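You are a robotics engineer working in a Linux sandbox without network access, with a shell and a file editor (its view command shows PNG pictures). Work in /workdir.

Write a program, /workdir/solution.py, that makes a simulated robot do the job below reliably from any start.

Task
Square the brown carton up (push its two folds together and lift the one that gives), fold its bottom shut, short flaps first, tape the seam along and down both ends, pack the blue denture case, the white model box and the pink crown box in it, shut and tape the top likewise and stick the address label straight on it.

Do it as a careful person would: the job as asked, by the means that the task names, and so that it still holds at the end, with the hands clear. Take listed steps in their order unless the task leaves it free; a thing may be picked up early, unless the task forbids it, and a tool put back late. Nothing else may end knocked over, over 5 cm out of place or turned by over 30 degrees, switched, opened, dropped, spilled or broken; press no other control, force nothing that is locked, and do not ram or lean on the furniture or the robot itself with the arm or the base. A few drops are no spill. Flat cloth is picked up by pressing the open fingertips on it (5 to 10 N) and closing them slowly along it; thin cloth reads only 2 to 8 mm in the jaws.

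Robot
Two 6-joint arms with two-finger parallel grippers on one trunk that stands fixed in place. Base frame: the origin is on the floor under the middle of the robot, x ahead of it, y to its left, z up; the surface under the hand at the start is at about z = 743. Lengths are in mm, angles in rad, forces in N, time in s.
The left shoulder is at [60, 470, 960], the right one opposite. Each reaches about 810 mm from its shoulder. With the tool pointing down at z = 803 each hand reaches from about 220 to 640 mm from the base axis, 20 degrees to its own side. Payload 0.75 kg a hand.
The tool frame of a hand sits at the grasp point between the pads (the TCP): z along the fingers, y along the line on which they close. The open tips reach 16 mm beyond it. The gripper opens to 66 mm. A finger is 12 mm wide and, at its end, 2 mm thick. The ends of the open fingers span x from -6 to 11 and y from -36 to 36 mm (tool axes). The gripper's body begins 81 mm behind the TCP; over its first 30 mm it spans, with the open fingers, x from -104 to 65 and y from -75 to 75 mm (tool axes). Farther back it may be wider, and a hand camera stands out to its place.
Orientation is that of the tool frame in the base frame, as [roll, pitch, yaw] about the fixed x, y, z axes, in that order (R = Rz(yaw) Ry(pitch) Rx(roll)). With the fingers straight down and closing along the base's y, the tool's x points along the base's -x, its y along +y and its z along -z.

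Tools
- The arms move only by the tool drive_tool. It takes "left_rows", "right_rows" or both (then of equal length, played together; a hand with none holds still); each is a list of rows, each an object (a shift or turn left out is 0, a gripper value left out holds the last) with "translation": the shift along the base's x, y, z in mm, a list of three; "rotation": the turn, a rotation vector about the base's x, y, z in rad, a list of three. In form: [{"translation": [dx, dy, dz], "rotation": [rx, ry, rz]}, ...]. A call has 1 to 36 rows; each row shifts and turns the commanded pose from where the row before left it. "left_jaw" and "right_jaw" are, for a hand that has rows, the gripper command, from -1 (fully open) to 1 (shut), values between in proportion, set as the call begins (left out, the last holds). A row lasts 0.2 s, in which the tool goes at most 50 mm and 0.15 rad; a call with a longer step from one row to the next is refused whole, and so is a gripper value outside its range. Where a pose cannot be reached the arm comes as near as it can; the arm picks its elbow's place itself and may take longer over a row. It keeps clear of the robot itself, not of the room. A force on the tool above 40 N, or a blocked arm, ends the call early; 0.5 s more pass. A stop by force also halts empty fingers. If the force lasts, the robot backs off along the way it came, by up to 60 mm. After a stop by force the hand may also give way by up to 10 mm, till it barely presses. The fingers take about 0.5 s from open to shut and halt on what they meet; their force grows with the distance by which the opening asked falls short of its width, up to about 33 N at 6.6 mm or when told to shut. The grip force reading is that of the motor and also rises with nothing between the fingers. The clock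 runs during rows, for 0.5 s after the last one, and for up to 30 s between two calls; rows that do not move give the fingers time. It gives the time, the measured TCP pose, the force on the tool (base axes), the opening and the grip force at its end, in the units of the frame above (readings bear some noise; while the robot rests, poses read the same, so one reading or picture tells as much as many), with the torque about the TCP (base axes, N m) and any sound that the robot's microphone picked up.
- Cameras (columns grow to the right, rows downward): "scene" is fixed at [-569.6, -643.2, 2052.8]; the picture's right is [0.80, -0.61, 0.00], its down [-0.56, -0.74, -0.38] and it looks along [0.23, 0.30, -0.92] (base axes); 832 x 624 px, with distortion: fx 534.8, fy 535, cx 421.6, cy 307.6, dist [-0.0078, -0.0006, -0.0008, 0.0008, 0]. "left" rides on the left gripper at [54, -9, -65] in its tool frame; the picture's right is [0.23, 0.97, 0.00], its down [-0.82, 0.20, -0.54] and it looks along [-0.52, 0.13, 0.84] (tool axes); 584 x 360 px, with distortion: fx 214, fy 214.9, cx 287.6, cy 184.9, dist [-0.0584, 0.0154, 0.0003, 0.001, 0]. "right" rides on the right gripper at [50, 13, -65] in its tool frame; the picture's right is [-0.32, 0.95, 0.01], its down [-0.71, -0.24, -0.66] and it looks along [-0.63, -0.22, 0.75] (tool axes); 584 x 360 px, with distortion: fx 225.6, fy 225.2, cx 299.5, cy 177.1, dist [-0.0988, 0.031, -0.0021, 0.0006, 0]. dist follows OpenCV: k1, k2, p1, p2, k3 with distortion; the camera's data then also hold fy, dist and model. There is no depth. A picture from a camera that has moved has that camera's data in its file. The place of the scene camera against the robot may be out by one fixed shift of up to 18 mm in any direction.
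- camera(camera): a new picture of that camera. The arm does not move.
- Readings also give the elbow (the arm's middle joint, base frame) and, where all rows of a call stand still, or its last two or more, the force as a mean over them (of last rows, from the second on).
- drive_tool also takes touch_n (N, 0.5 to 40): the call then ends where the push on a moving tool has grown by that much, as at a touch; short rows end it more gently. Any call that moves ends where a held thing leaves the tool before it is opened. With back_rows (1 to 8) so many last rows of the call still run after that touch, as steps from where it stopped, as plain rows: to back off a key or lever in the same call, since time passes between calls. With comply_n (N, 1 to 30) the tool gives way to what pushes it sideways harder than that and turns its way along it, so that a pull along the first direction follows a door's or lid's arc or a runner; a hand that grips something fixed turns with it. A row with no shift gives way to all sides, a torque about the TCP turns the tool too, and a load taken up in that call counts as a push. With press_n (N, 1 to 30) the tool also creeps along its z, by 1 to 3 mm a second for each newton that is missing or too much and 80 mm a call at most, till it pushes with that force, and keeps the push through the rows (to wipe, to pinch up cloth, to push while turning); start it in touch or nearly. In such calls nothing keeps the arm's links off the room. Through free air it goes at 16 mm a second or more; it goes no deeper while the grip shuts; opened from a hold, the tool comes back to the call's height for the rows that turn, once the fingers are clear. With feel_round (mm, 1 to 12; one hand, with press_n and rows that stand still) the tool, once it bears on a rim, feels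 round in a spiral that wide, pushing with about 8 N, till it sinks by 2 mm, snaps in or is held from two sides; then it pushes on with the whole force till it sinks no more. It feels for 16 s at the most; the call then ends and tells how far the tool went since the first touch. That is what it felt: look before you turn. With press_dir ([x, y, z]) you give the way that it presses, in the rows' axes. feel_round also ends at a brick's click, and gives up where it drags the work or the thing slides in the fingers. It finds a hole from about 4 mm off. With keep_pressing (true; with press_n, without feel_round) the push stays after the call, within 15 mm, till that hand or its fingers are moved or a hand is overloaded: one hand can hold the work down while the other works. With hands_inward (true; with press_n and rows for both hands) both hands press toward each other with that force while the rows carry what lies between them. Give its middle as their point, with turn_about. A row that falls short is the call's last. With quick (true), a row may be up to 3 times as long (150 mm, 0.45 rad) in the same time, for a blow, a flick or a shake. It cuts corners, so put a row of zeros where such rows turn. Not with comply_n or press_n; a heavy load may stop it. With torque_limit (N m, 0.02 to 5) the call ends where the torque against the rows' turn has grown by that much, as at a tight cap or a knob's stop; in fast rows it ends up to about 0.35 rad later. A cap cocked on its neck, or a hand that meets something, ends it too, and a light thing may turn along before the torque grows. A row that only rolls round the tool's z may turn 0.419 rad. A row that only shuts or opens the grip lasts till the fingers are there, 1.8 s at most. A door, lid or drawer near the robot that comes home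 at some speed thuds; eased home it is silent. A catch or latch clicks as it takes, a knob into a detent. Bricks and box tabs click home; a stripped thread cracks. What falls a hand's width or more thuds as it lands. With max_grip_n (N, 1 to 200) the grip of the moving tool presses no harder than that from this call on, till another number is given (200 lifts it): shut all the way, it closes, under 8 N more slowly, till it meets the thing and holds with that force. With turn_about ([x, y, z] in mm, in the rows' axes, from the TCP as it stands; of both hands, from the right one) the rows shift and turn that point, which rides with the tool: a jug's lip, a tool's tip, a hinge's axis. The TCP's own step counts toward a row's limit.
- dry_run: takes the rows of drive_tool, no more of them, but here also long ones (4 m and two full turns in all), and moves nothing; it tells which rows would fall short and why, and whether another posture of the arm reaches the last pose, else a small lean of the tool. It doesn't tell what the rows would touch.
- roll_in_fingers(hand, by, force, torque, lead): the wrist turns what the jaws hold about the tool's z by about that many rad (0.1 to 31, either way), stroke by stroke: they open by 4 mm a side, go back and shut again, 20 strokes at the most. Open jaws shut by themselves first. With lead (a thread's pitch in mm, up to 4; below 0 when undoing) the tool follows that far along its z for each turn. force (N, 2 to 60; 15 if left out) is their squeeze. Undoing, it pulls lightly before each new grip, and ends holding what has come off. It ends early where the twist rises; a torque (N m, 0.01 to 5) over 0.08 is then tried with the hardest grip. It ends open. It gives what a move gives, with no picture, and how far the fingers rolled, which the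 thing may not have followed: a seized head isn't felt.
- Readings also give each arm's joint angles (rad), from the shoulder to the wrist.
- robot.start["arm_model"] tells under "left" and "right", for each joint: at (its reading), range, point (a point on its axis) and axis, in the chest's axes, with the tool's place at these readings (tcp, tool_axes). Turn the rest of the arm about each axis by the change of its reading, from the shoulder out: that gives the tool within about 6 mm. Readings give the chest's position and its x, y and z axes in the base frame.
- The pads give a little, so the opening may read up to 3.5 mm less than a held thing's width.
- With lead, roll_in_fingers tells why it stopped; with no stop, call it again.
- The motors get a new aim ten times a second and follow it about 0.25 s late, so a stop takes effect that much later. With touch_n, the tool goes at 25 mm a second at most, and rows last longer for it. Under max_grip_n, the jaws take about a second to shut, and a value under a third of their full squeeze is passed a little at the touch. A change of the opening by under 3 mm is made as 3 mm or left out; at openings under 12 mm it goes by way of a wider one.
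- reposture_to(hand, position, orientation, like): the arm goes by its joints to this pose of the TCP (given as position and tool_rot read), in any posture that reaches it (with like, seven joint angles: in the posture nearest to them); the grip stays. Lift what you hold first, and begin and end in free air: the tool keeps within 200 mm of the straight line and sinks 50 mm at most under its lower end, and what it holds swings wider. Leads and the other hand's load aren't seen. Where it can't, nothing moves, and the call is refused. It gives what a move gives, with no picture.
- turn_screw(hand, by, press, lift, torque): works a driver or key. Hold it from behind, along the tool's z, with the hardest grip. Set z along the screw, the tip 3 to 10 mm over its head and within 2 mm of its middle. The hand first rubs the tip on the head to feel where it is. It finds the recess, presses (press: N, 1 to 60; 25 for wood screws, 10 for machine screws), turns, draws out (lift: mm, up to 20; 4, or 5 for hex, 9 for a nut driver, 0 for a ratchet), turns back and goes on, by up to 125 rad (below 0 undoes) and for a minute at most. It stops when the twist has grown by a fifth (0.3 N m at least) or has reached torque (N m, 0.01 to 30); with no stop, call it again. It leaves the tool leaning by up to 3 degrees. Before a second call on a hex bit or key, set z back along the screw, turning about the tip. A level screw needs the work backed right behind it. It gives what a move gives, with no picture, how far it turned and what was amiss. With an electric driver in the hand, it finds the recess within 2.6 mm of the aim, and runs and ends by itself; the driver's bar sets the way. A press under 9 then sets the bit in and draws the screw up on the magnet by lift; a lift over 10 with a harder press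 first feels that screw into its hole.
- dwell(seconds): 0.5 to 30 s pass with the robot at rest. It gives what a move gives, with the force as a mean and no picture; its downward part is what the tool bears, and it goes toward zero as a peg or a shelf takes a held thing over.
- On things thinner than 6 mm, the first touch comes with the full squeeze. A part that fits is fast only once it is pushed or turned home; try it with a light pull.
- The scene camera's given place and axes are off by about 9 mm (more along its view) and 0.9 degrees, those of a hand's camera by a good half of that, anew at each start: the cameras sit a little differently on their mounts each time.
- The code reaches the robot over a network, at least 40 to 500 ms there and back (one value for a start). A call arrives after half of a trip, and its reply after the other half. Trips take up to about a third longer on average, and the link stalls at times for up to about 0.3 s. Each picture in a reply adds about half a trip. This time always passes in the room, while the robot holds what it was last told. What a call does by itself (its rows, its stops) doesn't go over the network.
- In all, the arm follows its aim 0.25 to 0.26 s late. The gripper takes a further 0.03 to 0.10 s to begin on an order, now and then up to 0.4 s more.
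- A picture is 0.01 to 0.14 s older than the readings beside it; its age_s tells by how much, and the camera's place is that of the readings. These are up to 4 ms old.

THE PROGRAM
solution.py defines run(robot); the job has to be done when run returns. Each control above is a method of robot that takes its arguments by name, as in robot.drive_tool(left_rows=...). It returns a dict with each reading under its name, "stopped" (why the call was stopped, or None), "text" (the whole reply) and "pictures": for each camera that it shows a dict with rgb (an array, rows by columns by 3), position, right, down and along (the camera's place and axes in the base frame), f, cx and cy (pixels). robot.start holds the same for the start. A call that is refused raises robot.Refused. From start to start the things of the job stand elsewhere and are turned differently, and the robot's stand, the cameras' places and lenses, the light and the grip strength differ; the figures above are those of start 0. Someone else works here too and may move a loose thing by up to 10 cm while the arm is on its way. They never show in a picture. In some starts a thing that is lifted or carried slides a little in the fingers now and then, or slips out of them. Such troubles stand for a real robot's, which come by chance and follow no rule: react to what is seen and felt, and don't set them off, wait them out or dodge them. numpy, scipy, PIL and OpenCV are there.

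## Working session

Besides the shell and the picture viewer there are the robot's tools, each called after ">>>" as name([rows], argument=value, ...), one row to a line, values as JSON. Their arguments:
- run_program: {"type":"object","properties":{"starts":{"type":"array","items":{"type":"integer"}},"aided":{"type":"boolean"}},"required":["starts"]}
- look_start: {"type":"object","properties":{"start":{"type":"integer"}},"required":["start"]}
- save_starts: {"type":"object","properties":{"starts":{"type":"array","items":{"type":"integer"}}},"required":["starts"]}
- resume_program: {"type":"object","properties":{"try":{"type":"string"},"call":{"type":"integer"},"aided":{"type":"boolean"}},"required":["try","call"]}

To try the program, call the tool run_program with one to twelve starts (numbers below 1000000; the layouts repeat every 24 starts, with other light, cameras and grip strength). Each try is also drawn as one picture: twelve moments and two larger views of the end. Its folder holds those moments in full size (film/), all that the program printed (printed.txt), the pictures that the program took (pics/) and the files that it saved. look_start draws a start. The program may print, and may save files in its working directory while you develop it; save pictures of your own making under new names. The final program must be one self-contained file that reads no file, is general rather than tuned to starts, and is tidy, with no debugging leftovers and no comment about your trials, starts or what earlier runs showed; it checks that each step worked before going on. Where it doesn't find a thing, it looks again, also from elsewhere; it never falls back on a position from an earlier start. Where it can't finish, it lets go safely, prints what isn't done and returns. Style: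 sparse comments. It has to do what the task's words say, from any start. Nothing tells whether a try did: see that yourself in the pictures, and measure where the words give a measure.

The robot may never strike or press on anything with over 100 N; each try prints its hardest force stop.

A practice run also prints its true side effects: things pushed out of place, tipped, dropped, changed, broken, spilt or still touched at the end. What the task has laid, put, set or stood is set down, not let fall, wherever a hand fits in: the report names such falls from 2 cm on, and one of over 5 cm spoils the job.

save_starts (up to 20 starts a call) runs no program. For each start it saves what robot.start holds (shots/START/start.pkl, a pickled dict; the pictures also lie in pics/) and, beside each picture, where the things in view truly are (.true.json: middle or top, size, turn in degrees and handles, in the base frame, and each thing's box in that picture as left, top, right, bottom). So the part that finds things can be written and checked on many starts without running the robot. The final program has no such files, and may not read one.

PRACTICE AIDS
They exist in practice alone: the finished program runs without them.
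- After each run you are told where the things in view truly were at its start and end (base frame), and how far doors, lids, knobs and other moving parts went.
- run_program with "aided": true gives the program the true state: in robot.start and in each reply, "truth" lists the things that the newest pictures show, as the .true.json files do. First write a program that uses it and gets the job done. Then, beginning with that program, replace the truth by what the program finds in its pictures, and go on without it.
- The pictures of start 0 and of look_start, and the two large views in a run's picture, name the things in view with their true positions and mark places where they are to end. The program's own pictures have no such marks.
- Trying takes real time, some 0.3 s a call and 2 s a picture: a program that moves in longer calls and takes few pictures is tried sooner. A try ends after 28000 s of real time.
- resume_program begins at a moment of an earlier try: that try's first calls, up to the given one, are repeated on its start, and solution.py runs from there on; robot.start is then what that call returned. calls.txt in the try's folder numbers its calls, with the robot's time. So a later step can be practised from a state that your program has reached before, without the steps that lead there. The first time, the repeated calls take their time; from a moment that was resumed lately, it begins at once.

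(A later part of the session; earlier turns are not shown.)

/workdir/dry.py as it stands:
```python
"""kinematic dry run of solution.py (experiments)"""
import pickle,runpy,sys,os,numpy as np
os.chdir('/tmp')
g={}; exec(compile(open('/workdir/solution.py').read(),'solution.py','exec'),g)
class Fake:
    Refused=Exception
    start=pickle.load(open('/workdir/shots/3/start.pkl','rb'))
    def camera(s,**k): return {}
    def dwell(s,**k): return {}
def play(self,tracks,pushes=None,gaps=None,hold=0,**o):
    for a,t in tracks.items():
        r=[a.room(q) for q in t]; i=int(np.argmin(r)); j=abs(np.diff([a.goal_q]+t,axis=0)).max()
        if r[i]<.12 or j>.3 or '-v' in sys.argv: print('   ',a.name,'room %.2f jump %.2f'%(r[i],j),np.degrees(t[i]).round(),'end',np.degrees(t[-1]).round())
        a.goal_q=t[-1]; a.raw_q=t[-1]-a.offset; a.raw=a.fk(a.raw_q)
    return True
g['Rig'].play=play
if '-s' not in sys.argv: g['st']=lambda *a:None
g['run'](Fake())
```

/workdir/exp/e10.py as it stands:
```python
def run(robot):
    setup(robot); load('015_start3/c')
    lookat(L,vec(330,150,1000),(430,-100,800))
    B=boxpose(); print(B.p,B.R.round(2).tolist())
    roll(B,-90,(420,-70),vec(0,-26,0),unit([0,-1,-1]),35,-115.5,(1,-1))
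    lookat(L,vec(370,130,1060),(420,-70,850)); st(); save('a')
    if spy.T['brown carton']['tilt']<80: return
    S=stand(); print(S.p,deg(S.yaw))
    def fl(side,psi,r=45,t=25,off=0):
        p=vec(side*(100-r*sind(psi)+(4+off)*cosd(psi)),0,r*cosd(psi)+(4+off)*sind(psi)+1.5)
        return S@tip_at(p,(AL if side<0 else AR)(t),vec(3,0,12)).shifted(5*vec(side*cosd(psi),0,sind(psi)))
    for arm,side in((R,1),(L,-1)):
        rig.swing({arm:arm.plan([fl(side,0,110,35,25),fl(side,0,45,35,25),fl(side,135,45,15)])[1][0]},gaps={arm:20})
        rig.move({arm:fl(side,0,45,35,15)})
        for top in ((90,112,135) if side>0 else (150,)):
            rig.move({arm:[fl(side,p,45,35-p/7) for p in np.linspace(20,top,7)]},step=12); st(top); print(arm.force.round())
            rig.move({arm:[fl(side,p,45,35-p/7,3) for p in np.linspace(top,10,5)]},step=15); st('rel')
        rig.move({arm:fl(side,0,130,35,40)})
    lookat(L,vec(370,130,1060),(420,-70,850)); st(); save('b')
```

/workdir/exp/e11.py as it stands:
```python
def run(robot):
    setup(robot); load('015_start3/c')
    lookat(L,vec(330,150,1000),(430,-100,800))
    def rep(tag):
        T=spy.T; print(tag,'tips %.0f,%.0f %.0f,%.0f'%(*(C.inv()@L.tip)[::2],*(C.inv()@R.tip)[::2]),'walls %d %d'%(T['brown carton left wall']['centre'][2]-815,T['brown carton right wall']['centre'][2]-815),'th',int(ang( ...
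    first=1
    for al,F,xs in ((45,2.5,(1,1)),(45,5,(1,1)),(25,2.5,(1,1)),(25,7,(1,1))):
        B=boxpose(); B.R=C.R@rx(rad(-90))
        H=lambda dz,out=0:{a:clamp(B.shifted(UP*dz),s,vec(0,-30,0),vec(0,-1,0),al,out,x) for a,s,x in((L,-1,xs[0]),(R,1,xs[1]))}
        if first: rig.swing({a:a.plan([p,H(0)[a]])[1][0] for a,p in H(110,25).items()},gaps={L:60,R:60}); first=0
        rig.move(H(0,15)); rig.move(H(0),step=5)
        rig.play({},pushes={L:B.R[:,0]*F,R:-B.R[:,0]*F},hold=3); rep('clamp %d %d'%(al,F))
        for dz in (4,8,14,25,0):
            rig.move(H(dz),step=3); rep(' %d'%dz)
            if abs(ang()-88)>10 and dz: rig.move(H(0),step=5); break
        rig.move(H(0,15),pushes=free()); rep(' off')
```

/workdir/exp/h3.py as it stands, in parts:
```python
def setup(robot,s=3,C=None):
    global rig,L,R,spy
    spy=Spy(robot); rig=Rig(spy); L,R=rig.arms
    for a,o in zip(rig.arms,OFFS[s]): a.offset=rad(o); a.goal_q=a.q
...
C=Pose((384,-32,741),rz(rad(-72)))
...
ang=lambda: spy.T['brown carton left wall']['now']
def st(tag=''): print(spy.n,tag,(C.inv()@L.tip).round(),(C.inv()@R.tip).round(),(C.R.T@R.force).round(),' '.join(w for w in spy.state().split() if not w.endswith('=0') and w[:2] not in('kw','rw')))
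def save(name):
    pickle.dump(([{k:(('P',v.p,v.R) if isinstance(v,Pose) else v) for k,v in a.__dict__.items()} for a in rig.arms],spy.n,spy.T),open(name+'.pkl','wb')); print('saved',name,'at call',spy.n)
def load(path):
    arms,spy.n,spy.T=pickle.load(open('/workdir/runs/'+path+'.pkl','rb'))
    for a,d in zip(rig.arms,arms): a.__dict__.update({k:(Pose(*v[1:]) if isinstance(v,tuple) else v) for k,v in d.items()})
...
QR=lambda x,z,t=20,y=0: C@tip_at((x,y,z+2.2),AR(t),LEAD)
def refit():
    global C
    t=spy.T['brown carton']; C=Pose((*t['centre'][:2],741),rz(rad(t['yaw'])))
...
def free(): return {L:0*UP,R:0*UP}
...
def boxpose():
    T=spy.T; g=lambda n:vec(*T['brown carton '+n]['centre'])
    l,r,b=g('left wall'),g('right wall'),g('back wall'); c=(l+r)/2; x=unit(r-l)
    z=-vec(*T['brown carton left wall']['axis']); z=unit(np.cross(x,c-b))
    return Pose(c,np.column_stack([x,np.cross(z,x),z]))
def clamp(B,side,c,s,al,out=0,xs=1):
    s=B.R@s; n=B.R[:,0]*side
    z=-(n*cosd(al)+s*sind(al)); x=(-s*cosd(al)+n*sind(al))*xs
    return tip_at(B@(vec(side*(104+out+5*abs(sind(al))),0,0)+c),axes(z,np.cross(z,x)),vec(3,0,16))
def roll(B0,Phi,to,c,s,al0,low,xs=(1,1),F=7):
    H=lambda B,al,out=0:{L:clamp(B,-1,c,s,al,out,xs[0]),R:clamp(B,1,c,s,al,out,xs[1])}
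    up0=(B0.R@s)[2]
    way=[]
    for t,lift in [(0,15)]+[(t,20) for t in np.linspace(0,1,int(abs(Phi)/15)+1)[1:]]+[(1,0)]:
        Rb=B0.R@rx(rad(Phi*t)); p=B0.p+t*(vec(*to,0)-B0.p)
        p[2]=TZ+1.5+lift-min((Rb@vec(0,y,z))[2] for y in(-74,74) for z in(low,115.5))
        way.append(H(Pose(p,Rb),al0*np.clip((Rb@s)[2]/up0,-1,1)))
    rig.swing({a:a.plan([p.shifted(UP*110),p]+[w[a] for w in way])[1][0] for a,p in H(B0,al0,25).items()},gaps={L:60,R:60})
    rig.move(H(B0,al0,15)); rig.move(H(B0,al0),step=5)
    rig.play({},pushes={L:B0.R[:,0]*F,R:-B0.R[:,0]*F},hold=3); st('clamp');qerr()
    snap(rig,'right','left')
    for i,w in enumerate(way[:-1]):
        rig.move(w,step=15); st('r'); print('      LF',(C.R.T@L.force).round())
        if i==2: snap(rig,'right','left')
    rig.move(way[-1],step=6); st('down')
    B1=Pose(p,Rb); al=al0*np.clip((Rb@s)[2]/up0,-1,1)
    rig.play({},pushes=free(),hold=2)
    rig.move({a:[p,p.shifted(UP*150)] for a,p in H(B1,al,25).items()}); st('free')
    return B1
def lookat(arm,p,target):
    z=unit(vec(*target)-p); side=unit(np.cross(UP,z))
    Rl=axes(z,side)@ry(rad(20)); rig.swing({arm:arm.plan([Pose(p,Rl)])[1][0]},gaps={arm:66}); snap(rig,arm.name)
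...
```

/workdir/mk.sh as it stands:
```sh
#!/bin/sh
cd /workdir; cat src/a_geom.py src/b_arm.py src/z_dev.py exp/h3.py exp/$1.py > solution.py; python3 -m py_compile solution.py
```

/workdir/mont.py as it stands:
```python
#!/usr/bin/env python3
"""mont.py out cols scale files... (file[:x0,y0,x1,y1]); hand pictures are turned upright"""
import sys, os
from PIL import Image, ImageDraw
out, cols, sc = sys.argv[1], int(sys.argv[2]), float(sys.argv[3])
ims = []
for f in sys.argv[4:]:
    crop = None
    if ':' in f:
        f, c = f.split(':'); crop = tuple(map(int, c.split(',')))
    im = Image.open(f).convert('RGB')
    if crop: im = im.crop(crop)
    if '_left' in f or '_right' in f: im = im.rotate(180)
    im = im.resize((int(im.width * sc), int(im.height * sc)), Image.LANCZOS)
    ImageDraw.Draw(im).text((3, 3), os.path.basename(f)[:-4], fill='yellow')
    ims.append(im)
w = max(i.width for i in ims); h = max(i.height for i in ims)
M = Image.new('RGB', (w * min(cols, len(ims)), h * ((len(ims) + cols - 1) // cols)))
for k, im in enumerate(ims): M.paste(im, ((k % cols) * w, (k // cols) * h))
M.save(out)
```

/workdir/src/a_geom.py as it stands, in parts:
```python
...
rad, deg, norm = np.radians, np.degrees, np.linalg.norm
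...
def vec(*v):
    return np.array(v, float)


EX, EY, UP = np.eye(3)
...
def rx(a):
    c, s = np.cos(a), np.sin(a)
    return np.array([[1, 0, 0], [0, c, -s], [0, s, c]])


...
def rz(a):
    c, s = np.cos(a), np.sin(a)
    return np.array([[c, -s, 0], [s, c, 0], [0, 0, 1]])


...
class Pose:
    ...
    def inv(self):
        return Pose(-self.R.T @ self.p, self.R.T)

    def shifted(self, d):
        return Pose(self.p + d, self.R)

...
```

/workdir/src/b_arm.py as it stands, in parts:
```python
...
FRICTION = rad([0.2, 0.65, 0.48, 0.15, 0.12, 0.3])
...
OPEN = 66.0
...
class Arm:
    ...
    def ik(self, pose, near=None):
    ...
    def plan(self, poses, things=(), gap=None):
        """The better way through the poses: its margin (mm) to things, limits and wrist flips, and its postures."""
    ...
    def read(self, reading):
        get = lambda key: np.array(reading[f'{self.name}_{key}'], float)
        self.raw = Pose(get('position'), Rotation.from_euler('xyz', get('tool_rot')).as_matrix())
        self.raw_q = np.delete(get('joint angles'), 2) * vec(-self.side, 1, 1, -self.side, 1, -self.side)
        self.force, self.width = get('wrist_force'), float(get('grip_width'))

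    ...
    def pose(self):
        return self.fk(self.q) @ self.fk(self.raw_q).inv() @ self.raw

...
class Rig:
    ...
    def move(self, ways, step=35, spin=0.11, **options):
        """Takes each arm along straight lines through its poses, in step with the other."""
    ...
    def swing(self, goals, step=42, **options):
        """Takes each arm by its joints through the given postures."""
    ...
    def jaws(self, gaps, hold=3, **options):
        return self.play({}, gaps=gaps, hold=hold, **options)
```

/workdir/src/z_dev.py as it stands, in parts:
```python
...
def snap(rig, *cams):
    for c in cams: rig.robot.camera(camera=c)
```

>>> resume_program(try="015_start3", call=32, aided=true)

```text
start 3: the program ran to its end; ended at 107 s after 30 calls; force stops 0; side effects: none; picture: runs/019_start3/film.png
truly, at the start (base frame, mm): brown carton middle [384.0, -32.0, 743.0], turned -72.0 degrees; blue denture case middle [373.0, 136.0, 761.0], turned 132.0 degrees; brown carton inside top [347.0, -44.0, 815.0], turned -72.0 degrees; white model box middle [559.0, 181.0, 765.0], turned -59.0 degrees; pink crown box middle [458.0, 172.0, 754.0], turned 147.0 degrees; address label middle [696.0, 163.0, 816.0], turned -87.0 degrees; brown carton back bottom flap middle [351.0, -190.0, 752.0], turned to 0.0 degrees (shut 90.0, open 0.0); brown carton front bottom flap middle [307.0, -57.0, 743.0], turned to 0.0 degrees (shut 90.0, open 0.0); brown carton left bottom flap middle [301.0, -28.0, 749.0], turned to 0.0 degrees (shut 90.0, open 0.0); brown carton back wall middle [428.0, -164.0, 752.0], turned to 178.0 degrees (shut 90.0, open 0.0); brown carton left wall middle [375.0, -3.0, 749.0], turned to 2.0 degrees (shut 90.0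, open 0.0); brown carton right bottom flap middle [365.0, -217.0, 745.0], turned to -0.0 degrees (shut 90.0, open 0.0); brown carton left top flap middle [448.0, 21.0, 749.0], turned to 0.0 degrees (shut 90.0, open 0.0); brown carton right wall middle [438.0, -193.0, 745.0], turned to 2.0 degrees (shut 90.0, open 0.0); brown carton back top flap middle [506.0, -139.0, 752.0], turned to 0.0 degrees (shut 90.0, open 0.0); brown carton front top flap middle [461.0, -6.0, 743.0], turned to 0.0 degrees (shut 90.0, open 0.0)
truly, at the end (base frame, mm): brown carton middle [402.0, 0.0, 743.0], turned -72.0 degrees; blue denture case middle [379.0, 155.0, 761.0], turned 136.0 degrees; brown carton inside top [364.0, -12.0, 815.0], turned -72.0 degrees; white model box middle [559.0, 181.0, 765.0], turned -59.0 degrees; pink crown box middle [458.0, 172.0, 754.0], turned 147.0 degrees; address label middle [696.0, 163.0, 816.0], turned -87.0 degrees; brown carton left wall middle [379.0, 71.0, 810.0], turned to 67.1 degrees (shut 90.0, open 0.0); brown carton right wall middle [442.0, -122.0, 809.0], turned to 67.1 degrees (shut 90.0, open 0.0); brown carton left top flap middle [452.0, 95.0, 810.0], turned to -0.0 degrees (shut 90.0, open 0.0); brown carton left bottom flap middle [305.0, 47.0, 810.0], turned to -0.0 degrees (shut 90.0, open 0.0); brown carton right top flap middle [516.0, -98.0, 808.0], turned to 0.2 degrees (shut 90.0, open 0.0); brown carton right bottom flap middle [368.0, -147.0, 808.0], turned to -0.0 degrees (shut 90.0, open 0.0); brown carton back wall middle [419.0, -52.0, 876.0], turned to 112.9 degrees (shut 90.0, open 0.0); brown carton back top flap middle [496.0, -26.0, 875.0], turned to 0.1 degrees (shut 90.0, open 0.0); brown carton back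 bottom flap middle [342.0, -77.0, 875.0], turned to 0.1 degrees (shut 90.0, open 0.0); brown carton front top flap middle [479.0, 25.0, 743.0], turned to 0.5 degrees (shut 90.0, open 0.0)
truly, parts that move: brown carton back bottom flap turns from 90 (shut) to 0 (open) degrees: 0 at the start, 0 to 0.1 on the way, 0.1 at the end; brown carton front bottom flap turns from 90 (shut) to 0 (open) degrees: 0 at the start, 0 to 0.9 on the way, 0.8 at the end; brown carton left bottom flap turns from 90 (shut) to 0 (open) degrees: 0 at the start, 0 to 0 on the way, -0 at the end; brown carton back wall turns from 90 (shut) to 0 (open) degrees: 178 at the start, 90.9 to 178 on the way, 112.9 at the end; brown carton left wall turns from 90 (shut) to 0 (open) degrees: 2 at the start, 2 to 89.1 on the way, 67.1 at the end; brown carton right bottom flap turns from 90 (shut) to 0 (open) degrees: -0 at the start, -0 to -0 on the way, -0 at the end; brown carton left top flap turns from 90 (shut) to 0 (open) degrees: 0 at the start, 0 to 0 on the way, -0 at the end; brown carton right wall turns from 90 (shut) to 0 (open) degrees: 2 at the start, 2 to 89.1 on the way, 67.1 at the end
clamp 45 2 tips -21,112 194,111 walls 0 0 th 87
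 4 tips -21,114 194,113 walls 0 0 th 87
 8 tips -21,118 194,119 walls 0 0 th 86
 14 tips -21,124 195,126 walls 0 0 th 86
 25 tips -21,135 194,136 walls 0 0 th 86
 0 tips -16,119 181,115 walls -2 41 th 61
 off tips -32,114 201,115 walls -4 -6 th 68
clamp 45 5 tips -33,115 150,108 walls -4 55 th 53
 4 tips -33,116 149,110 walls -4 56 th 53
 off tips -52,109 182,108 walls -5 -7 th 66
clamp 25 2 tips -52,112 141,106 walls -3 36 th 59
 4 tips -51,117 140,109 walls -3 37 th 59
 off tips -69,109 163,109 walls -5 -7 th 66
clamp 25 7 tips -68,112 103,107 walls -4 64 th 48
 4 tips -67,118 103,109 walls -5 62 th 48
 off tips -89,110 143,107 walls -5 -6 th 67
```

```bash
cd /workdir
cat > exp/e12.py <<'EOF'
def run(robot):
    setup(robot)
    rig.swing({R:R.plan([QR(100,100,0)])[1][0]},gaps={R:40})
    snap(rig,'left')
    for gap,t,u in ((40,0,0),(40,5,0),(40,15,0),(40,35,0),(40,-15,0),(40,0,15),(0,0,0),(0,20,0),(0,0,20)):
        refit(); Rt=rx(rad(u))@AR(t)
        low=min((Rt@vec(x,y*(gap/2+2),16))[2] for x in(-2,8) for y in(-1,1))
        P=lambda x,z:C@Pose((x,0,z+13+2-low),Rt)
        rig.move({R:P(70,20)},gaps={R:gap},hold=2); rig.move({R:P(70,0)},step=6)
        rig.play({},pushes={R:-UP*6},hold=3)
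        xs=[]
        for x in (70,95,70):
            rig.move({R:P(x,0)},step=5); xs.append(((C.inv()@vec(*spy.T['brown carton']['centre']))[0].round(),(C.inv()@R.pose.p)[0].round(),(C.R.T@R.force).round()[::2].tolist()))
        print(gap,t,u,*['c%d h%d %s'%x for x in xs])
        rig.move({R:P(70,20)},pushes={R:0*UP})
    rig.move({R:C@Pose((70,0,170),AR(0))},gaps={R:66})
    lookat(L,vec(390,120,1010),R.pose.p+UP*90)
    rig.move({R:C@Pose((70,0,170),rz(rad(-90))@AR(0))});snap(rig,'left')
    rig.jaws({R:0});snap(rig,'left');save('a')
EOF
./mk.sh e12; python3 dry.py | grep room
```

```text
Traceback (most recent call last):
  File "/workdir/dry.py", line 18, in <module>
    g['run'](Fake())
    ~~~~~~~~^^^^^^^^
  File "solution.py", line 458, in run
    refit(); Rt=rx(rad(u))@AR(t)
    ~~~~~^^
  File "solution.py", line 398, in refit
    t=spy.T['brown carton']; C=Pose((*t['centre'][:2],741),rz(rad(t['yaw'])))
      ~~~~~^^^^^^^^^^^^^^^^
KeyError: 'brown carton'
```

>>> run_program(starts=[3], aided=true)

```text
start 3: the program ran to its end; ended at 108 s after 72 calls; force stops 0; side effects: none; picture: runs/020_start3/film.png
truly, at the start (base frame, mm): brown carton middle [384.0, -32.0, 743.0], turned -72.0 degrees; blue denture case middle [373.0, 136.0, 761.0], turned 132.0 degrees; brown carton inside top [347.0, -44.0, 815.0], turned -72.0 degrees; white model box middle [559.0, 181.0, 765.0], turned -59.0 degrees; pink crown box middle [458.0, 172.0, 754.0], turned 147.0 degrees; address label middle [696.0, 163.0, 816.0], turned -87.0 degrees; brown carton back bottom flap middle [351.0, -190.0, 752.0], turned to 0.0 degrees (shut 90.0, open 0.0); brown carton front bottom flap middle [307.0, -57.0, 743.0], turned to 0.0 degrees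 (shut 90.0, open 0.0); brown carton left bottom flap middle [301.0, -28.0, 749.0], turned to 0.0 degrees (shut 90.0, open 0.0); brown carton back wall middle [428.0, -164.0, 752.0], turned to 178.0 degrees (shut 90.0, open 0.0); brown carton left wall middle [375.0, -3.0, 749.0], turned to 2.0 degrees (shut 90.0, open 0.0); brown carton right bottom flap middle [365.0, -217.0, 745.0], turned to -0.0 degrees (shut 90.0, open 0.0); brown carton left top flap middle [448.0, 21.0, 749.0], turned to 0.0 degrees (shut 90.0, open 0.0); brown carton right wall middle [438.0, -193.0, 745.0], turned to 2.0 degrees (shut 90.0, open 0.0); brown carton back top flap middle [506.0, -139.0, 752.0], turned to 0.0 degrees (shut 90.0, open 0.0); brown carton front top flap middle [461.0, -6.0, 743.0], turned to 0.0 degrees (shut 90.0, open 0.0)
truly, at the end (base frame, mm): blue denture case middle [373.0, 136.0, 761.0], turned 132.0 degrees; brown carton inside top [395.0, -71.0, 815.0], turned -77.0 degrees; white model box middle [559.0, 181.0, 765.0], turned -59.0 degrees; pink crown box middle [458.0, 172.0, 754.0], turned 147.0 degrees; address label middle [696.0, 163.0, 816.0], turned -87.0 degrees; brown carton back wall middle [466.0, -198.0, 752.0], turned to 178.0 degrees (shut 90.0, open 0.0); brown carton left wall middle [427.0, -32.0, 749.0], turned to 2.0 degrees (shut 90.0, open 0.0); brown carton back bottom flap middle [387.0, -217.0, 752.0], turned to 0.0 degrees (shut 90.0, open 0.0); brown carton front bottom flap middle [354.0, -81.0, 743.0], turned to 0.0 degrees (shut 90.0, open 0.0); brown carton back top flap middle [545.0, -179.0, 752.0], turned to 0.0 degrees (shut 90.0, open 0.0); brown carton front top flap middle [513.0, -43.0, 743.0], turned to 0.0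 degrees (shut 90.0, open 0.0); brown carton left bottom flap middle [351.0, -50.0, 749.0], turned to 0.0 degrees (shut 90.0, open 0.0); brown carton left top flap middle [502.0, -14.0, 749.0], turned to 0.0 degrees (shut 90.0, open 0.0); brown carton right bottom flap middle [398.0, -245.0, 745.0], turned to -0.0 degrees (shut 90.0, open 0.0); brown carton right top flap middle [548.0, -209.0, 745.0], turned to -0.0 degrees (shut 90.0, open 0.0); red tape gun middle [451.0, -376.0, 770.0], turned 14.0 degrees
truly, parts that move: brown carton back bottom flap turns from 90 (shut) to 0 (open) degrees: 0 at the start, 0 to 0 on the way, 0 at the end; brown carton front bottom flap turns from 90 (shut) to 0 (open) degrees: 0 at the start, 0 to 0 on the way, 0 at the end; brown carton left bottom flap turns from 90 (shut) to 0 (open) degrees: 0 at the start, 0 to 0 on the way, 0 at the end; brown carton back wall turns from 90 (shut) to 0 (open) degrees: 178 at the start, 178 to 178 on the way, 178 at the end; brown carton left wall turns from 90 (shut) to 0 (open) degrees: 2 at the start, 2 to 2 on the way, 2 at the end; brown carton right bottom flap turns from 90 (shut) to 0 (open) degrees: -0 at the start, -0 to -0 on the way, -0 at the end; brown carton left top flap turns from 90 (shut) to 0 (open) degrees: 0 at the start, 0 to 0 on the way, 0 at the end; brown carton right wall turns from 90 (shut) to 0 (open) degrees: 2 at the start, 2 to 2 on the way, 2 at the end
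40 0 0 c0 h70 [-1.0, 12.0] c15 h86 [-6.0, 2.0] c9 h79 [7.0, 8.0]
40 5 0 c0 h70 [2.0, 10.0] c14 h86 [-6.0, 2.0] c8 h79 [7.0, 9.0]
40 15 0 c0 h71 [-0.0, 10.0] c13 h85 [-6.0, 3.0] c7 h78 [7.0, 8.0]
40 35 0 c-1 h70 [-1.0, 10.0] c14 h87 [-5.0, 1.0] c6 h78 [5.0, 9.0]
40 -15 0 c0 h70 [-2.0, 10.0] c10 h84 [-8.0, 3.0] c6 h78 [8.0, 10.0]
40 0 15 c0 h70 [1.0, 8.0] c8 h85 [-7.0, 1.0] c0 h79 [7.0, 9.0]
0 0 0 c0 h68 [-1.0, 12.0] c11 h83 [-7.0, 3.0] c6 h78 [8.0, 9.0]
0 20 0 c0 h70 [1.0, 8.0] c8 h84 [-6.0, 2.0] c3 h79 [5.0, 10.0]
0 0 20 c0 h70 [0.0, 12.0] c9 h85 [-7.0, -0.0] c4 h79 [7.0, 8.0]
saved a at call 72
```

```bash
cd /workdir/runs/020_start3; ../../mont.py ../../v/a.png 3 2 $(for f in $(ls pics/*.png | tail -3); do echo $f:160,20,420,300; done); cd /workdir; cat > exp/e13.py <<'EOF'
def run(robot):
    setup(robot); load('015_start3/c')
    lookat(L,vec(330,150,1000),(430,-100,800))
    def rep(tag):
        T=spy.T; print(tag,'tips %.1f,%.0f %.1f,%.0f'%(*(C.inv()@L.tip)[::2],*(C.inv()@R.tip)[::2]),'walls',*[(C.inv()@vec(*T['brown carton %s wall'%n]['centre']))[::2].round() for n in('left','right')],'th',int(ang()),(C.R.T@R.force).round()[::2])
    first=1
    for al,F,gap in ((45,2,0),(45,4,0),(45,3,25)):
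        B=boxpose(); B.R=C.R@rx(rad(-90))
        H=lambda dz,out=0,dy=0:{a:clamp(B.shifted(UP*dz+C.R[:,1]*dy),s,vec(0,-10,0),vec(0,-1,0),al,out,1) for a,s in((L,-1),(R,1))}
        if first: rig.swing({a:a.ik(p)[0] for a,p in H(110,25).items()}); first=0
        rig.move(H(0,15),gaps={L:gap,R:gap},hold=2); rig.move(H(0),step=5)
        rig.play({},pushes={R:-B.R[:,0]*F},hold=3); rep('clamp %d %d'%(gap,F))
        for dz,dy in ((0,20),(0,0),(15,0),(0,0)):
            rig.move(H(dz,0,dy),step=5); rep(' %d %d y%d'%(dz,dy,(C.inv()@boxpose().p)[1]))
        rig.move(H(0,15),pushes=free())
        if ang()<75: break
EOF
./mk.sh e13
```

```text
(no output)
```

View /workdir/v/a.png

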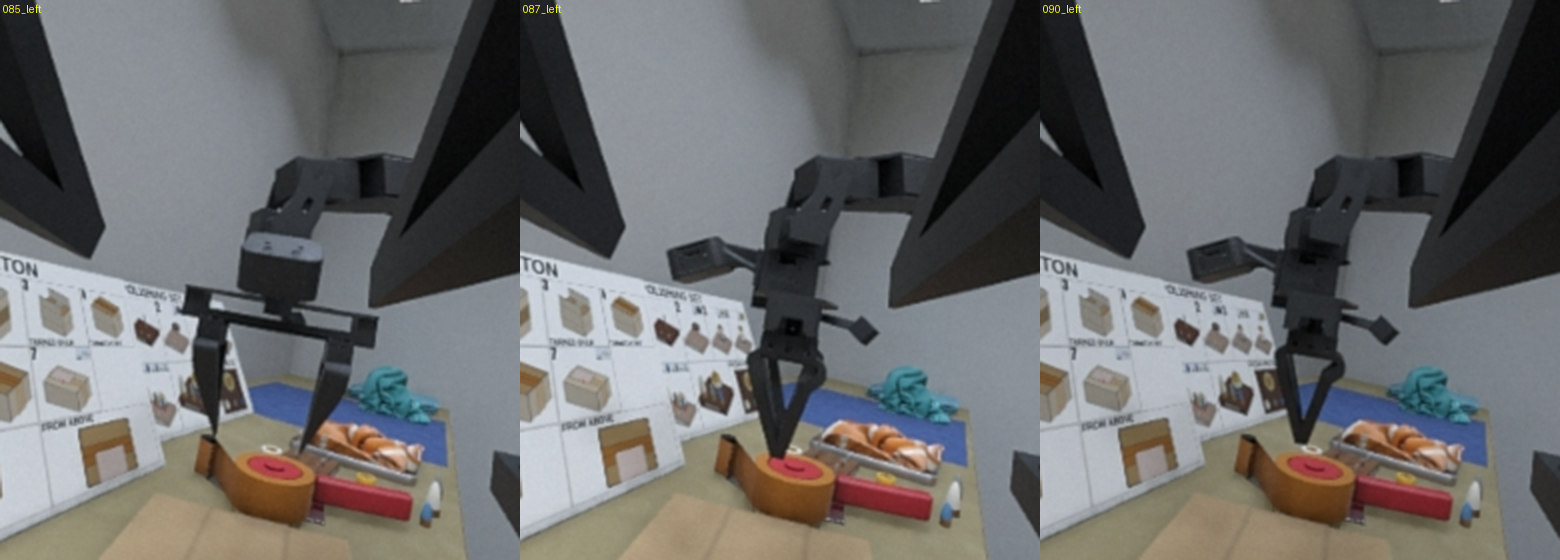

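>>> resume_program(try="015_start3", call=32, aided=true)

```text
start 3: the program ran to its end; ended at 96 s after 19 calls; force stops 0; side effects: none; picture: runs/021_start3/film.png
truly, at the start (base frame, mm): brown carton middle [384.0, -32.0, 743.0], turned -72.0 degrees; blue denture case middle [373.0, 136.0, 761.0], turned 132.0 degrees; brown carton inside top [347.0, -44.0, 815.0], turned -72.0 degrees; white model box middle [559.0, 181.0, 765.0], turned -59.0 degrees; pink crown box middle [458.0, 172.0, 754.0], turned 147.0 degrees; address label middle [696.0, 163.0, 816.0], turned -87.0 degrees; brown carton back bottom flap middle [351.0, -190.0, 752.0], turned to 0.0 degrees (shut 90.0, open 0.0); brown carton front bottom flap middle [307.0, -57.0, 743.0], turned to 0.0 degrees (shut 90.0, open 0.0); brown carton left bottom flap middle [301.0, -28.0, 749.0], turned to 0.0 degrees (shut 90.0, open 0.0); brown carton back wall middle [428.0, -164.0, 752.0], turned to 178.0 degrees (shut 90.0, open 0.0); brown carton left wall middle [375.0, -3.0, 749.0], turned to 2.0 degrees (shut 90.0, open 0.0); brown carton right bottom flap middle [365.0, -217.0, 745.0], turned to -0.0 degrees (shut 90.0, open 0.0); brown carton left top flap middle [448.0, 21.0, 749.0], turned to 0.0 degrees (shut 90.0, open 0.0); brown carton right wall middle [438.0, -193.0, 745.0], turned to 2.0 degrees (shut 90.0, open 0.0); brown carton back top flap middle [506.0, -139.0, 752.0], turned to 0.0 degrees (shut 90.0, open 0.0); brown carton front top flap middle [461.0, -6.0, 743.0], turned to 0.0 degrees (shut 90.0, open 0.0)
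truly, at the end (base frame, mm): brown carton middle [418.0, -55.0, 743.0], turned -72.0 degrees; blue denture case middle [381.0, 145.0, 761.0], turned 136.0 degrees; white model box middle [559.0, 181.0, 765.0], turned -59.0 degrees; pink crown box middle [458.0, 172.0, 754.0], turned 147.0 degrees; address label middle [696.0, 163.0, 816.0], turned -87.0 degrees; brown carton left wall middle [396.0, 14.0, 809.0], turned to 64.9 degrees (shut 90.0, open 0.0); brown carton right wall middle [459.0, -180.0, 807.0], turned to 64.9 degrees (shut 90.0, open 0.0); brown carton left top flap middle [470.0, 38.0, 809.0], turned to -0.0 degrees (shut 90.0, open 0.0); brown carton left bottom flap middle [323.0, -10.0, 809.0], turned to 0.0 degrees (shut 90.0, open 0.0); brown carton right top flap middle [532.0, -156.0, 807.0], turned to 0.2 degrees (shut 90.0, open 0.0); brown carton right bottom flap middle [385.0, -203.0, 807.0], turned to -0.0 degrees (shut 90.0, open 0.0); brown carton back wall middle [437.0, -111.0, 873.0], turned to 115.1 degrees (shut 90.0, open 0.0); brown carton back top flap middle [514.0, -86.0, 873.0], turned to 0.0 degrees (shut 90.0, open 0.0); brown carton back bottom flap middle [359.0, -136.0, 873.0], turned to 0.0 degrees (shut 90.0, open 0.0); brown carton front bottom flap middle [341.0, -80.0, 743.0], turned to 0.9 degrees (shut 90.0, open 0.0); red tape gun middle [450.0, -368.0, 770.0], turned 13.0 degrees
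truly, parts that move: brown carton back bottom flap turns from 90 (shut) to 0 (open) degrees: 0 at the start, 0 to 0 on the way, 0 at the end; brown carton front bottom flap turns from 90 (shut) to 0 (open) degrees: 0 at the start, 0 to 0.9 on the way, 0.9 at the end; brown carton left bottom flap turns from 90 (shut) to 0 (open) degrees: 0 at the start, 0 to 0 on the way, 0 at the end; brown carton back wall turns from 90 (shut) to 0 (open) degrees: 178 at the start, 90.9 to 178 on the way, 115.1 at the end; brown carton left wall turns from 90 (shut) to 0 (open) degrees: 2 at the start, 2 to 89.1 on the way, 64.9 at the end; brown carton right bottom flap turns from 90 (shut) to 0 (open) degrees: -0 at the start, -0 to -0 on the way, -0 at the end; brown carton left top flap turns from 90 (shut) to 0 (open) degrees: 0 at the start, 0 to 0 on the way, -0 at the end; brown carton right wall turns from 90 (shut) to 0 (open) degrees: 2 at the start, 2 to 89.1 on the way, 64.9 at the end
clamp 0 2 tips -21.9,92 193.1,92 walls [-21.  74.] [182.  74.] th 87 [ 5. -1.]
 0 20 y25 tips -22.3,93 192.4,95 walls [-22.  74.] [182.  74.] th 87 [4. 1.]
 0 0 y24 tips -23.1,90 191.9,91 walls [-23.  74.] [181.  74.] th 87 [ 6. -4.]
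 15 0 y23 tips -23.8,104 191.3,106 walls [-24.  74.] [179.  74.] th 87 [ 5. -4.]
 0 0 y25 tips -21.7,95 193.1,93 walls [-22.  74.] [181.  73.] th 85 [5. 2.]
clamp 0 4 tips -21.2,93 172.5,91 walls [-26.  72.] [171. 123.] th 60 [ 2. -1.]
 0 20 y27 tips -20.4,95 172.2,95 walls [-27.  71.] [170. 122.] th 58 [2. 2.]
 0 0 y25 tips -20.4,93 171.6,91 walls [-27.  70.] [170. 117.] th 57 [ 2. -4.]
 15 0 y25 tips -21.5,107 172.5,107 walls [-35.  70.] [164. 112.] th 57 [ 2. -5.]
 0 0 y25 tips -20.9,95 172.0,94 walls [-32.  69.] [168. 109.] th 55 [2. 3.]
```

```bash
cd /workdir
cat > exp/e14.py <<'EOF'
def run(robot):
    setup(robot)
    rig.swing({R:R.plan([QR(100,100,0)])[1][0]},gaps={R:40})
    lookat(L,vec(330,200,1000),(400,-60,740))
    for x0,y0,t,F in ((-20,0,15,6),(-20,0,45,6),(-20,80,15,6),(140,0,45,6),(140,80,15,6),(140,0,-35,6),(140,0,15,2),(140,0,15,12)):
        refit(); Rt=AR(t); gap=30
        low=min((Rt@vec(x,y*(gap/2+2),16))[2] for x in(-2,8) for y in(-1,1))
        P=lambda y,z:C@Pose((x0,y0+y,z+(13 if x0>40 else 11)+2-low),Rt)
        rig.move({R:P(0,25)},gaps={R:gap},hold=2); rig.move({R:P(0,0)},step=6)
        rig.play({},pushes={R:-UP*F},hold=3)
        xs=[]
        for y in (0,15,0):
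            rig.move({R:P(y,0)},step=5); xs.append(((C.inv()@vec(*spy.T['brown carton %s wall'%('left' if x0<40 else 'back')]['centre']))[1].round(),*(C.inv()@R.pose.p)[1:]+(0,low-2),(C.R.T@R.force).round()[1:].tolist()))
        print(x0,y0,t,F,*['c%d h%d,%.1f %s'%x for x in xs])
        rig.move({R:P(0,25)},pushes={R:0*UP})
EOF
./mk.sh e14
```

```text
(no output)
```

>>> run_program(starts=[3], aided=true)

```text
start 3: the program crashed; ended at 34 s after 21 calls; force stops 0; side effects: wj carton left top is still touched; picture: runs/022_start3/film.png
truly, at the start (base frame, mm): brown carton middle [384.0, -32.0, 743.0], turned -72.0 degrees; blue denture case middle [373.0, 136.0, 761.0], turned 132.0 degrees; brown carton inside top [347.0, -44.0, 815.0], turned -72.0 degrees; white model box middle [559.0, 181.0, 765.0], turned -59.0 degrees; pink crown box middle [458.0, 172.0, 754.0], turned 147.0 degrees; address label middle [696.0, 163.0, 816.0], turned -87.0 degrees; brown carton back bottom flap middle [351.0, -190.0, 752.0], turned to 0.0 degrees (shut 90.0, open 0.0); brown carton front bottom flap middle [307.0, -57.0, 743.0], turned to 0.0 degrees (shut 90.0, open 0.0); brown carton left bottom flap middle [301.0, -28.0, 749.0], turned to 0.0 degrees (shut 90.0, open 0.0); brown carton back wall middle [428.0, -164.0, 752.0], turned to 178.0 degrees (shut 90.0, open 0.0); brown carton left wall middle [375.0, -3.0, 749.0], turned to 2.0 degrees (shut 90.0, open 0.0); brown carton right bottom flap middle [365.0, -217.0, 745.0], turned to -0.0 degrees (shut 90.0, open 0.0); brown carton left top flap middle [448.0, 21.0, 749.0], turned to 0.0 degrees (shut 90.0, open 0.0); brown carton right wall middle [438.0, -193.0, 745.0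], turned to 2.0 degrees (shut 90.0, open 0.0); brown carton back top flap middle [506.0, -139.0, 752.0], turned to 0.0 degrees (shut 90.0, open 0.0); brown carton front top flap middle [461.0, -6.0, 743.0], turned to 0.0 degrees (shut 90.0, open 0.0)
truly, at the end (base frame, mm): brown carton middle [385.0, -33.0, 743.0], turned -71.0 degrees; blue denture case middle [373.0, 136.0, 761.0], turned 132.0 degrees; brown carton inside top [348.0, -46.0, 815.0], turned -71.0 degrees; white model box middle [559.0, 181.0, 765.0], turned -59.0 degrees; pink crown box middle [458.0, 172.0, 754.0], turned 147.0 degrees; address label middle [696.0, 163.0, 816.0], turned -87.0 degrees; brown carton left top flap middle [449.0, 20.0, 749.0], turned to 0.4 degrees (shut 90.0, open 0.0); brown carton front top flap middle [462.0, -7.0, 743.0], turned to -0.0 degrees (shut 90.0, open 0.0); brown carton left wall middle [376.0, -4.0, 749.0], turned to 2.0 degrees (shut 90.0, open 0.0); brown carton left bottom flap middle [302.0, -29.0, 749.0], turned to 0.0 degrees (shut 90.0, open 0.0); brown carton front bottom flap middle [308.0, -59.0, 743.0], turned to 0.0 degrees (shut 90.0, open 0.0); brown carton back top flap middle [507.0, -140.0, 752.0], turned to 0.0 degrees (shut 90.0, open 0.0); brown carton back wall middle [430.0, -166.0, 752.0], turned to 178.0 degrees (shut 90.0, open 0.0); brown carton right top flap middle [513.0, -169.0, 745.0], turned to -0.0 degrees (shut 90.0, open 0.0); brown carton right wall middle [440.0, -194.0, 745.0], turned to 2.0 degrees (shut 90.0, open 0.0); brown carton back bottom flap middle [353.0, -192.0, 752.0], turned to 0.0 degrees (shut 90.0, open 0.0)
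truly, parts that move: brown carton back bottom flap turns from 90 (shut) to 0 (open) degrees: 0 at the start, 0 to 0 on the way, 0 at the end; brown carton front bottom flap turns from 90 (shut) to 0 (open) degrees: 0 at the start, 0 to 0 on the way, 0 at the end; brown carton left bottom flap turns from 90 (shut) to 0 (open) degrees: 0 at the start, 0 to 0 on the way, 0 at the end; brown carton back wall turns from 90 (shut) to 0 (open) degrees: 178 at the start, 178 to 178 on the way, 178 at the end; brown carton left wall turns from 90 (shut) to 0 (open) degrees: 2 at the start, 2 to 2 on the way, 2 at the end; brown carton right bottom flap turns from 90 (shut) to 0 (open) degrees: -0 at the start, -0 to -0 on the way, -0 at the end; brown carton left top flap turns from 90 (shut) to 0 (open) degrees: 0 at the start, 0 to 0.4 on the way, 0.4 at the end; brown carton right wall turns from 90 (shut) to 0 (open) degrees: 2 at the start, 2 to 2 on the way, 2 at the end
-20 0 15 6 c0 h-1,10.9 [-4.0, 7.0] c10 h9,11.0 [-11.0, 9.0] c3 h1,11.1 [10.0, 2.0]
-20 0 45 6 c0 h0,11.4 [1.0, 8.0] c0 h13,11.6 [-7.0, 7.0] c0 h0,11.3 [6.0, 1.0]
Traceback (most recent call last):
  File "solution.py", line 465, in run
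    rig.move({R:P(y,0)},step=5); xs.append(((C.inv()@vec(*spy.T['brown carton %s wall'%('left' if x0<40 else 'back')]['centre']))[1].round(),*(C.inv()@R.pose.p)[1:]+(0,low-2),(C.R.T@R.force).round()[1:].tolist()))
    ~~~~~~~~^^^^^^^^^^^^^^^^^^^
  File "solution.py", line 312, in move
    raise Failed(f'the {arm.name} arm does not reach {b.p.round()}')
<run_path>.Failed: the right arm does not reach [469.  17. 772.]
```

```bash
cd /workdir
python3 - <<'EOF'
s=open('exp/h3.py').read()
s=s.replace("""    snap(rig,'right','left')
    for i,w in enumerate(way[:-1]):
        rig.move(w,step=15); st('r'); print('      LF',(C.R.T@L.force).round())
        if i==2: snap(rig,'right','left')""","""    for ws in (way[:2],way[2:5],way[5:-1]):
        rig.move({a:[w[a] for w in ws] for a in (L,R)},step=15); st('r')""")
open('exp/h3.py','w').write(s)
s=open('exp/e10.py').read()
s=s.replace("35,-115.5,(1,-1))","12,-115.5,(1,1),4)").replace("vec(0,-26,0)","vec(0,-38,0)")
open('exp/e10.py','w').write(s)
EOF
./mk.sh e10; python3 dry.py -v | sed -n 3,22p
```

```text
    left room 0.89 jump 0.14 [-47.  19. 121.  26. -44.  29.] end [-47.  19. 121.  26. -44.  29.]
    right room 0.27 jump 0.09 [  5.  31.  98. -99. -88.   5.] end [  5.  31.  98. -99. -88.   5.]
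    left room 0.55 jump 0.09 [-48.  38. 117.  20. -58.  38.] end [-48.  38. 117.  20. -58.  38.]
    right room 0.29 jump 0.07 [  5.  35.  98. -99. -87.   1.] end [  6.  46.  97. -97. -85.  -8.]
    left room 0.53 jump 0.01 [-49.  39. 114.  19. -56.  37.] end [-49.  39. 114.  19. -56.  37.]
    right room 0.33 jump 0.01 [  6.  46.  97. -97. -85.  -9.] end [  8.  46.  98. -96. -84.  -9.]
qerr [0. 0. 0. 0. 0. 0.] [0. 0. 0. 0. 0. 0.]
    left room 0.56 jump 0.13 [-49.  38. 114.  19. -55.  37.] end [-45.  31. 115.  29. -48.  14.]
    right room 0.33 jump 0.13 [  9.  40.  94. -99. -84.  15.] end [  9.  40.  94. -99. -84.  15.]
    left room 0.70 jump 0.13 [-44.  30. 114.  32. -47.   7.] end [-37.  29. 111.  54. -50. -48.]
    right room 0.22 jump 0.12 [  12.   46.   77. -104.  -91.   72.] end [  12.   46.   77. -104.  -91.   72.]
    left room 0.55 jump 0.09 [-33.  38. 108.  58. -61. -74.] end [-33.  38. 108.  58. -61. -74.]
    right room 0.13 jump 0.09 [  13.   57.   66. -104.  -96.  101.] end [  13.   57.   66. -104.  -96.  101.]
    left room 0.50 jump 0.01 [-33.  41. 107.  57. -62. -72.] end [-33.  41. 107.  57. -62. -72.]
    right room 0.13 jump 0.01 [  13.   57.   66. -104.  -96.  100.] end [  13.   59.   66. -104.  -95.   99.]
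    left room 0.53 jump 0.10 [-31.  39. 112.  58. -64. -70.] end [-31.  17. 111.  70. -55. -94.]
    right room 0.03 jump 0.07 [  10.   44.   64. -103. -102.  115.] end [  10.   44.   64. -103. -102.  115.]
    left room 0.92 jump 0.10 [-31.  17. 110.  67. -49. -88.] end [-42.   6.  86. -15.  68.  37.]
saved a at call 34
```

>>> resume_program(try="015_start3", call=32, aided=true)

```text
start 3: the program ran to its end; ended at 89 s after 14 calls; force stops 0; side effects: none; picture: runs/023_start3/film.png
truly, at the start (base frame, mm): brown carton middle [384.0, -32.0, 743.0], turned -72.0 degrees; blue denture case middle [373.0, 136.0, 761.0], turned 132.0 degrees; brown carton inside top [347.0, -44.0, 815.0], turned -72.0 degrees; white model box middle [559.0, 181.0, 765.0], turned -59.0 degrees; pink crown box middle [458.0, 172.0, 754.0], turned 147.0 degrees; address label middle [696.0, 163.0, 816.0], turned -87.0 degrees; brown carton back bottom flap middle [351.0, -190.0, 752.0], turned to 0.0 degrees (shut 90.0, open 0.0); brown carton front bottom flap middle [307.0, -57.0, 743.0], turned to 0.0 degrees (shut 90.0, open 0.0); brown carton left bottom flap middle [301.0, -28.0, 749.0], turned to 0.0 degrees (shut 90.0, open 0.0); brown carton back wall middle [428.0, -164.0, 752.0], turned to 178.0 degrees (shut 90.0, open 0.0); brown carton left wall middle [375.0, -3.0, 749.0], turned to 2.0 degrees (shut 90.0, open 0.0); brown carton right bottom flap middle [365.0, -217.0, 745.0], turned to -0.0 degrees (shut 90.0, open 0.0); brown carton left top flap middle [448.0, 21.0, 749.0], turned to 0.0 degrees (shut 90.0, open 0.0); brown carton right wall middle [438.0, -193.0, 745.0], turned to 2.0 degrees (shut 90.0, open 0.0); brown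 carton back top flap middle [506.0, -139.0, 752.0], turned to 0.0 degrees (shut 90.0, open 0.0); brown carton front top flap middle [461.0, -6.0, 743.0], turned to 0.0 degrees (shut 90.0, open 0.0)
truly, at the end (base frame, mm): blue denture case middle [381.0, 145.0, 761.0], turned 136.0 degrees; white model box middle [559.0, 181.0, 765.0], turned -59.0 degrees; pink crown box middle [458.0, 172.0, 754.0], turned 147.0 degrees; address label middle [696.0, 163.0, 816.0], turned -87.0 degrees; brown carton right top flap middle [535.0, -174.0, 815.0], turned to 0.2 degrees (shut 90.0, open 0.0); red tape gun middle [450.0, -368.0, 770.0], turned 13.0 degrees; brown carton right wall middle [461.0, -197.0, 815.0], turned to 89.1 degrees (shut 90.0, open 0.0); brown carton left top flap middle [475.0, 21.0, 815.0], turned to 0.0 degrees (shut 90.0, open 0.0); carton leaflet middle [752.0, -158.0, 874.0], turned -92.0 degrees; brown carton right bottom flap middle [387.0, -219.0, 815.0], turned to -0.0 degrees (shut 90.0, open 0.0); brown carton back top flap middle [509.0, -76.0, 887.0], turned to 0.0 degrees (shut 90.0, open 0.0); brown carton left wall middle [401.0, -2.0, 815.0], turned to 89.1 degrees (shut 90.0, open 0.0); brown carton back wall middle [431.0, -100.0, 887.0], turned to 90.9 degrees (shut 90.0, open 0.0); label feeder middle [722.0, 164.0, 779.0], turned -87.0 degrees; white felt wheel middle [545.0, -563.0, 747.0], turned 82.0 degrees; brown carton front top flap middle [509.0, -74.0, 743.0], turned to 0.6 degrees (shut 90.0, open 0.0)
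truly, parts that move: brown carton back bottom flap turns from 90 (shut) to 0 (open) degrees: 0 at the start, 0 to 0 on the way, 0 at the end; brown carton front bottom flap turns from 90 (shut) to 0 (open) degrees: 0 at the start, 0 to 0.9 on the way, 0.9 at the end; brown carton left bottom flap turns from 90 (shut) to 0 (open) degrees: 0 at the start, 0 to 0 on the way, 0 at the end; brown carton back wall turns from 90 (shut) to 0 (open) degrees: 178 at the start, 90.9 to 178 on the way, 90.9 at the end; brown carton left wall turns from 90 (shut) to 0 (open) degrees: 2 at the start, 2 to 89.1 on the way, 89.1 at the end; brown carton right bottom flap turns from 90 (shut) to 0 (open) degrees: -0 at the start, -0 to -0 on the way, -0 at the end; brown carton left top flap turns from 90 (shut) to 0 (open) degrees: 0 at the start, 0 to 0 on the way, 0 at the end; brown carton right wall turns from 90 (shut) to 0 (open) degrees: 2 at the start, 2 to 89.1 on the way, 89.1 at the end
[431.  -99.5 815. ] [[0.29, 0.0, 0.96], [-0.96, 0.0, 0.29], [0.0, -1.0, 0.0]]
   #35 left hand out of reach, approached as far as the arm can: row 6 (row 6: the arm can't take that pose from this posture; short by 8.0 mm and 0.07 rad)
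38 clamp [-75.  81. 123.] [311.  97.  79.] [-0.  9. -3.] C=[431, -98, 743] y-73 t0 lw=89
qerr [  1. -15.   1. -22.  39.  -0.] [ 13. -16.  -1.  87. 110. -59.]
39 r [-82.  79. 164.] [308. 105. 140.] [ 1. -9.  0.] C=[431, -98, 743] y-73 t0 lw=89
   #40 right hand out of reach, approached as far as the arm can: row 5 (row 5: the arm is stretched; short by 4.0 mm and 0.07 rad)
40 r [-89.  91. 201.] [300. 111. 148.] [ 1. -3.  0.] C=[431, -98, 743] y-73 t0 lw=89
   #41 right hand out of reach, approached as far as the arm can: row 1 (row 1: the arm is stretched; short by 5.0 mm and 0.087 rad)
41 r [-91.  92. 197.] [299. 109. 148.] [ 0. -8.  0.] C=[431, -98, 743] y-73 t0 lw=89
42 down [-87.  96. 183.] [299. 110. 115.] [-1. 17. -2.] C=[431, -98, 743] y-73 t0 lw=89
   #44 right hand out of reach, approached as far as the arm can: row 2 (row 2: the arm is stretched; short by 19.0 mm and 0.0 rad)
44 free [-121.   99.  200.] [343. 114. 146.] [-0. -4.  1.] C=[431, -98, 743] y-73 t0 lw=89
   #45 left hand out of reach, approached as far as the arm can: row 6 (row 6: joint 4 at its end (1 is at the shoulder); short by 5.0 mm and 0.07 rad)
46  [-120.  200.  234.] [343. 115. 144.] [-0.  2. -1.] C=[431, -98, 743] y-73 t0 lw=89
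saved a at call 46
```

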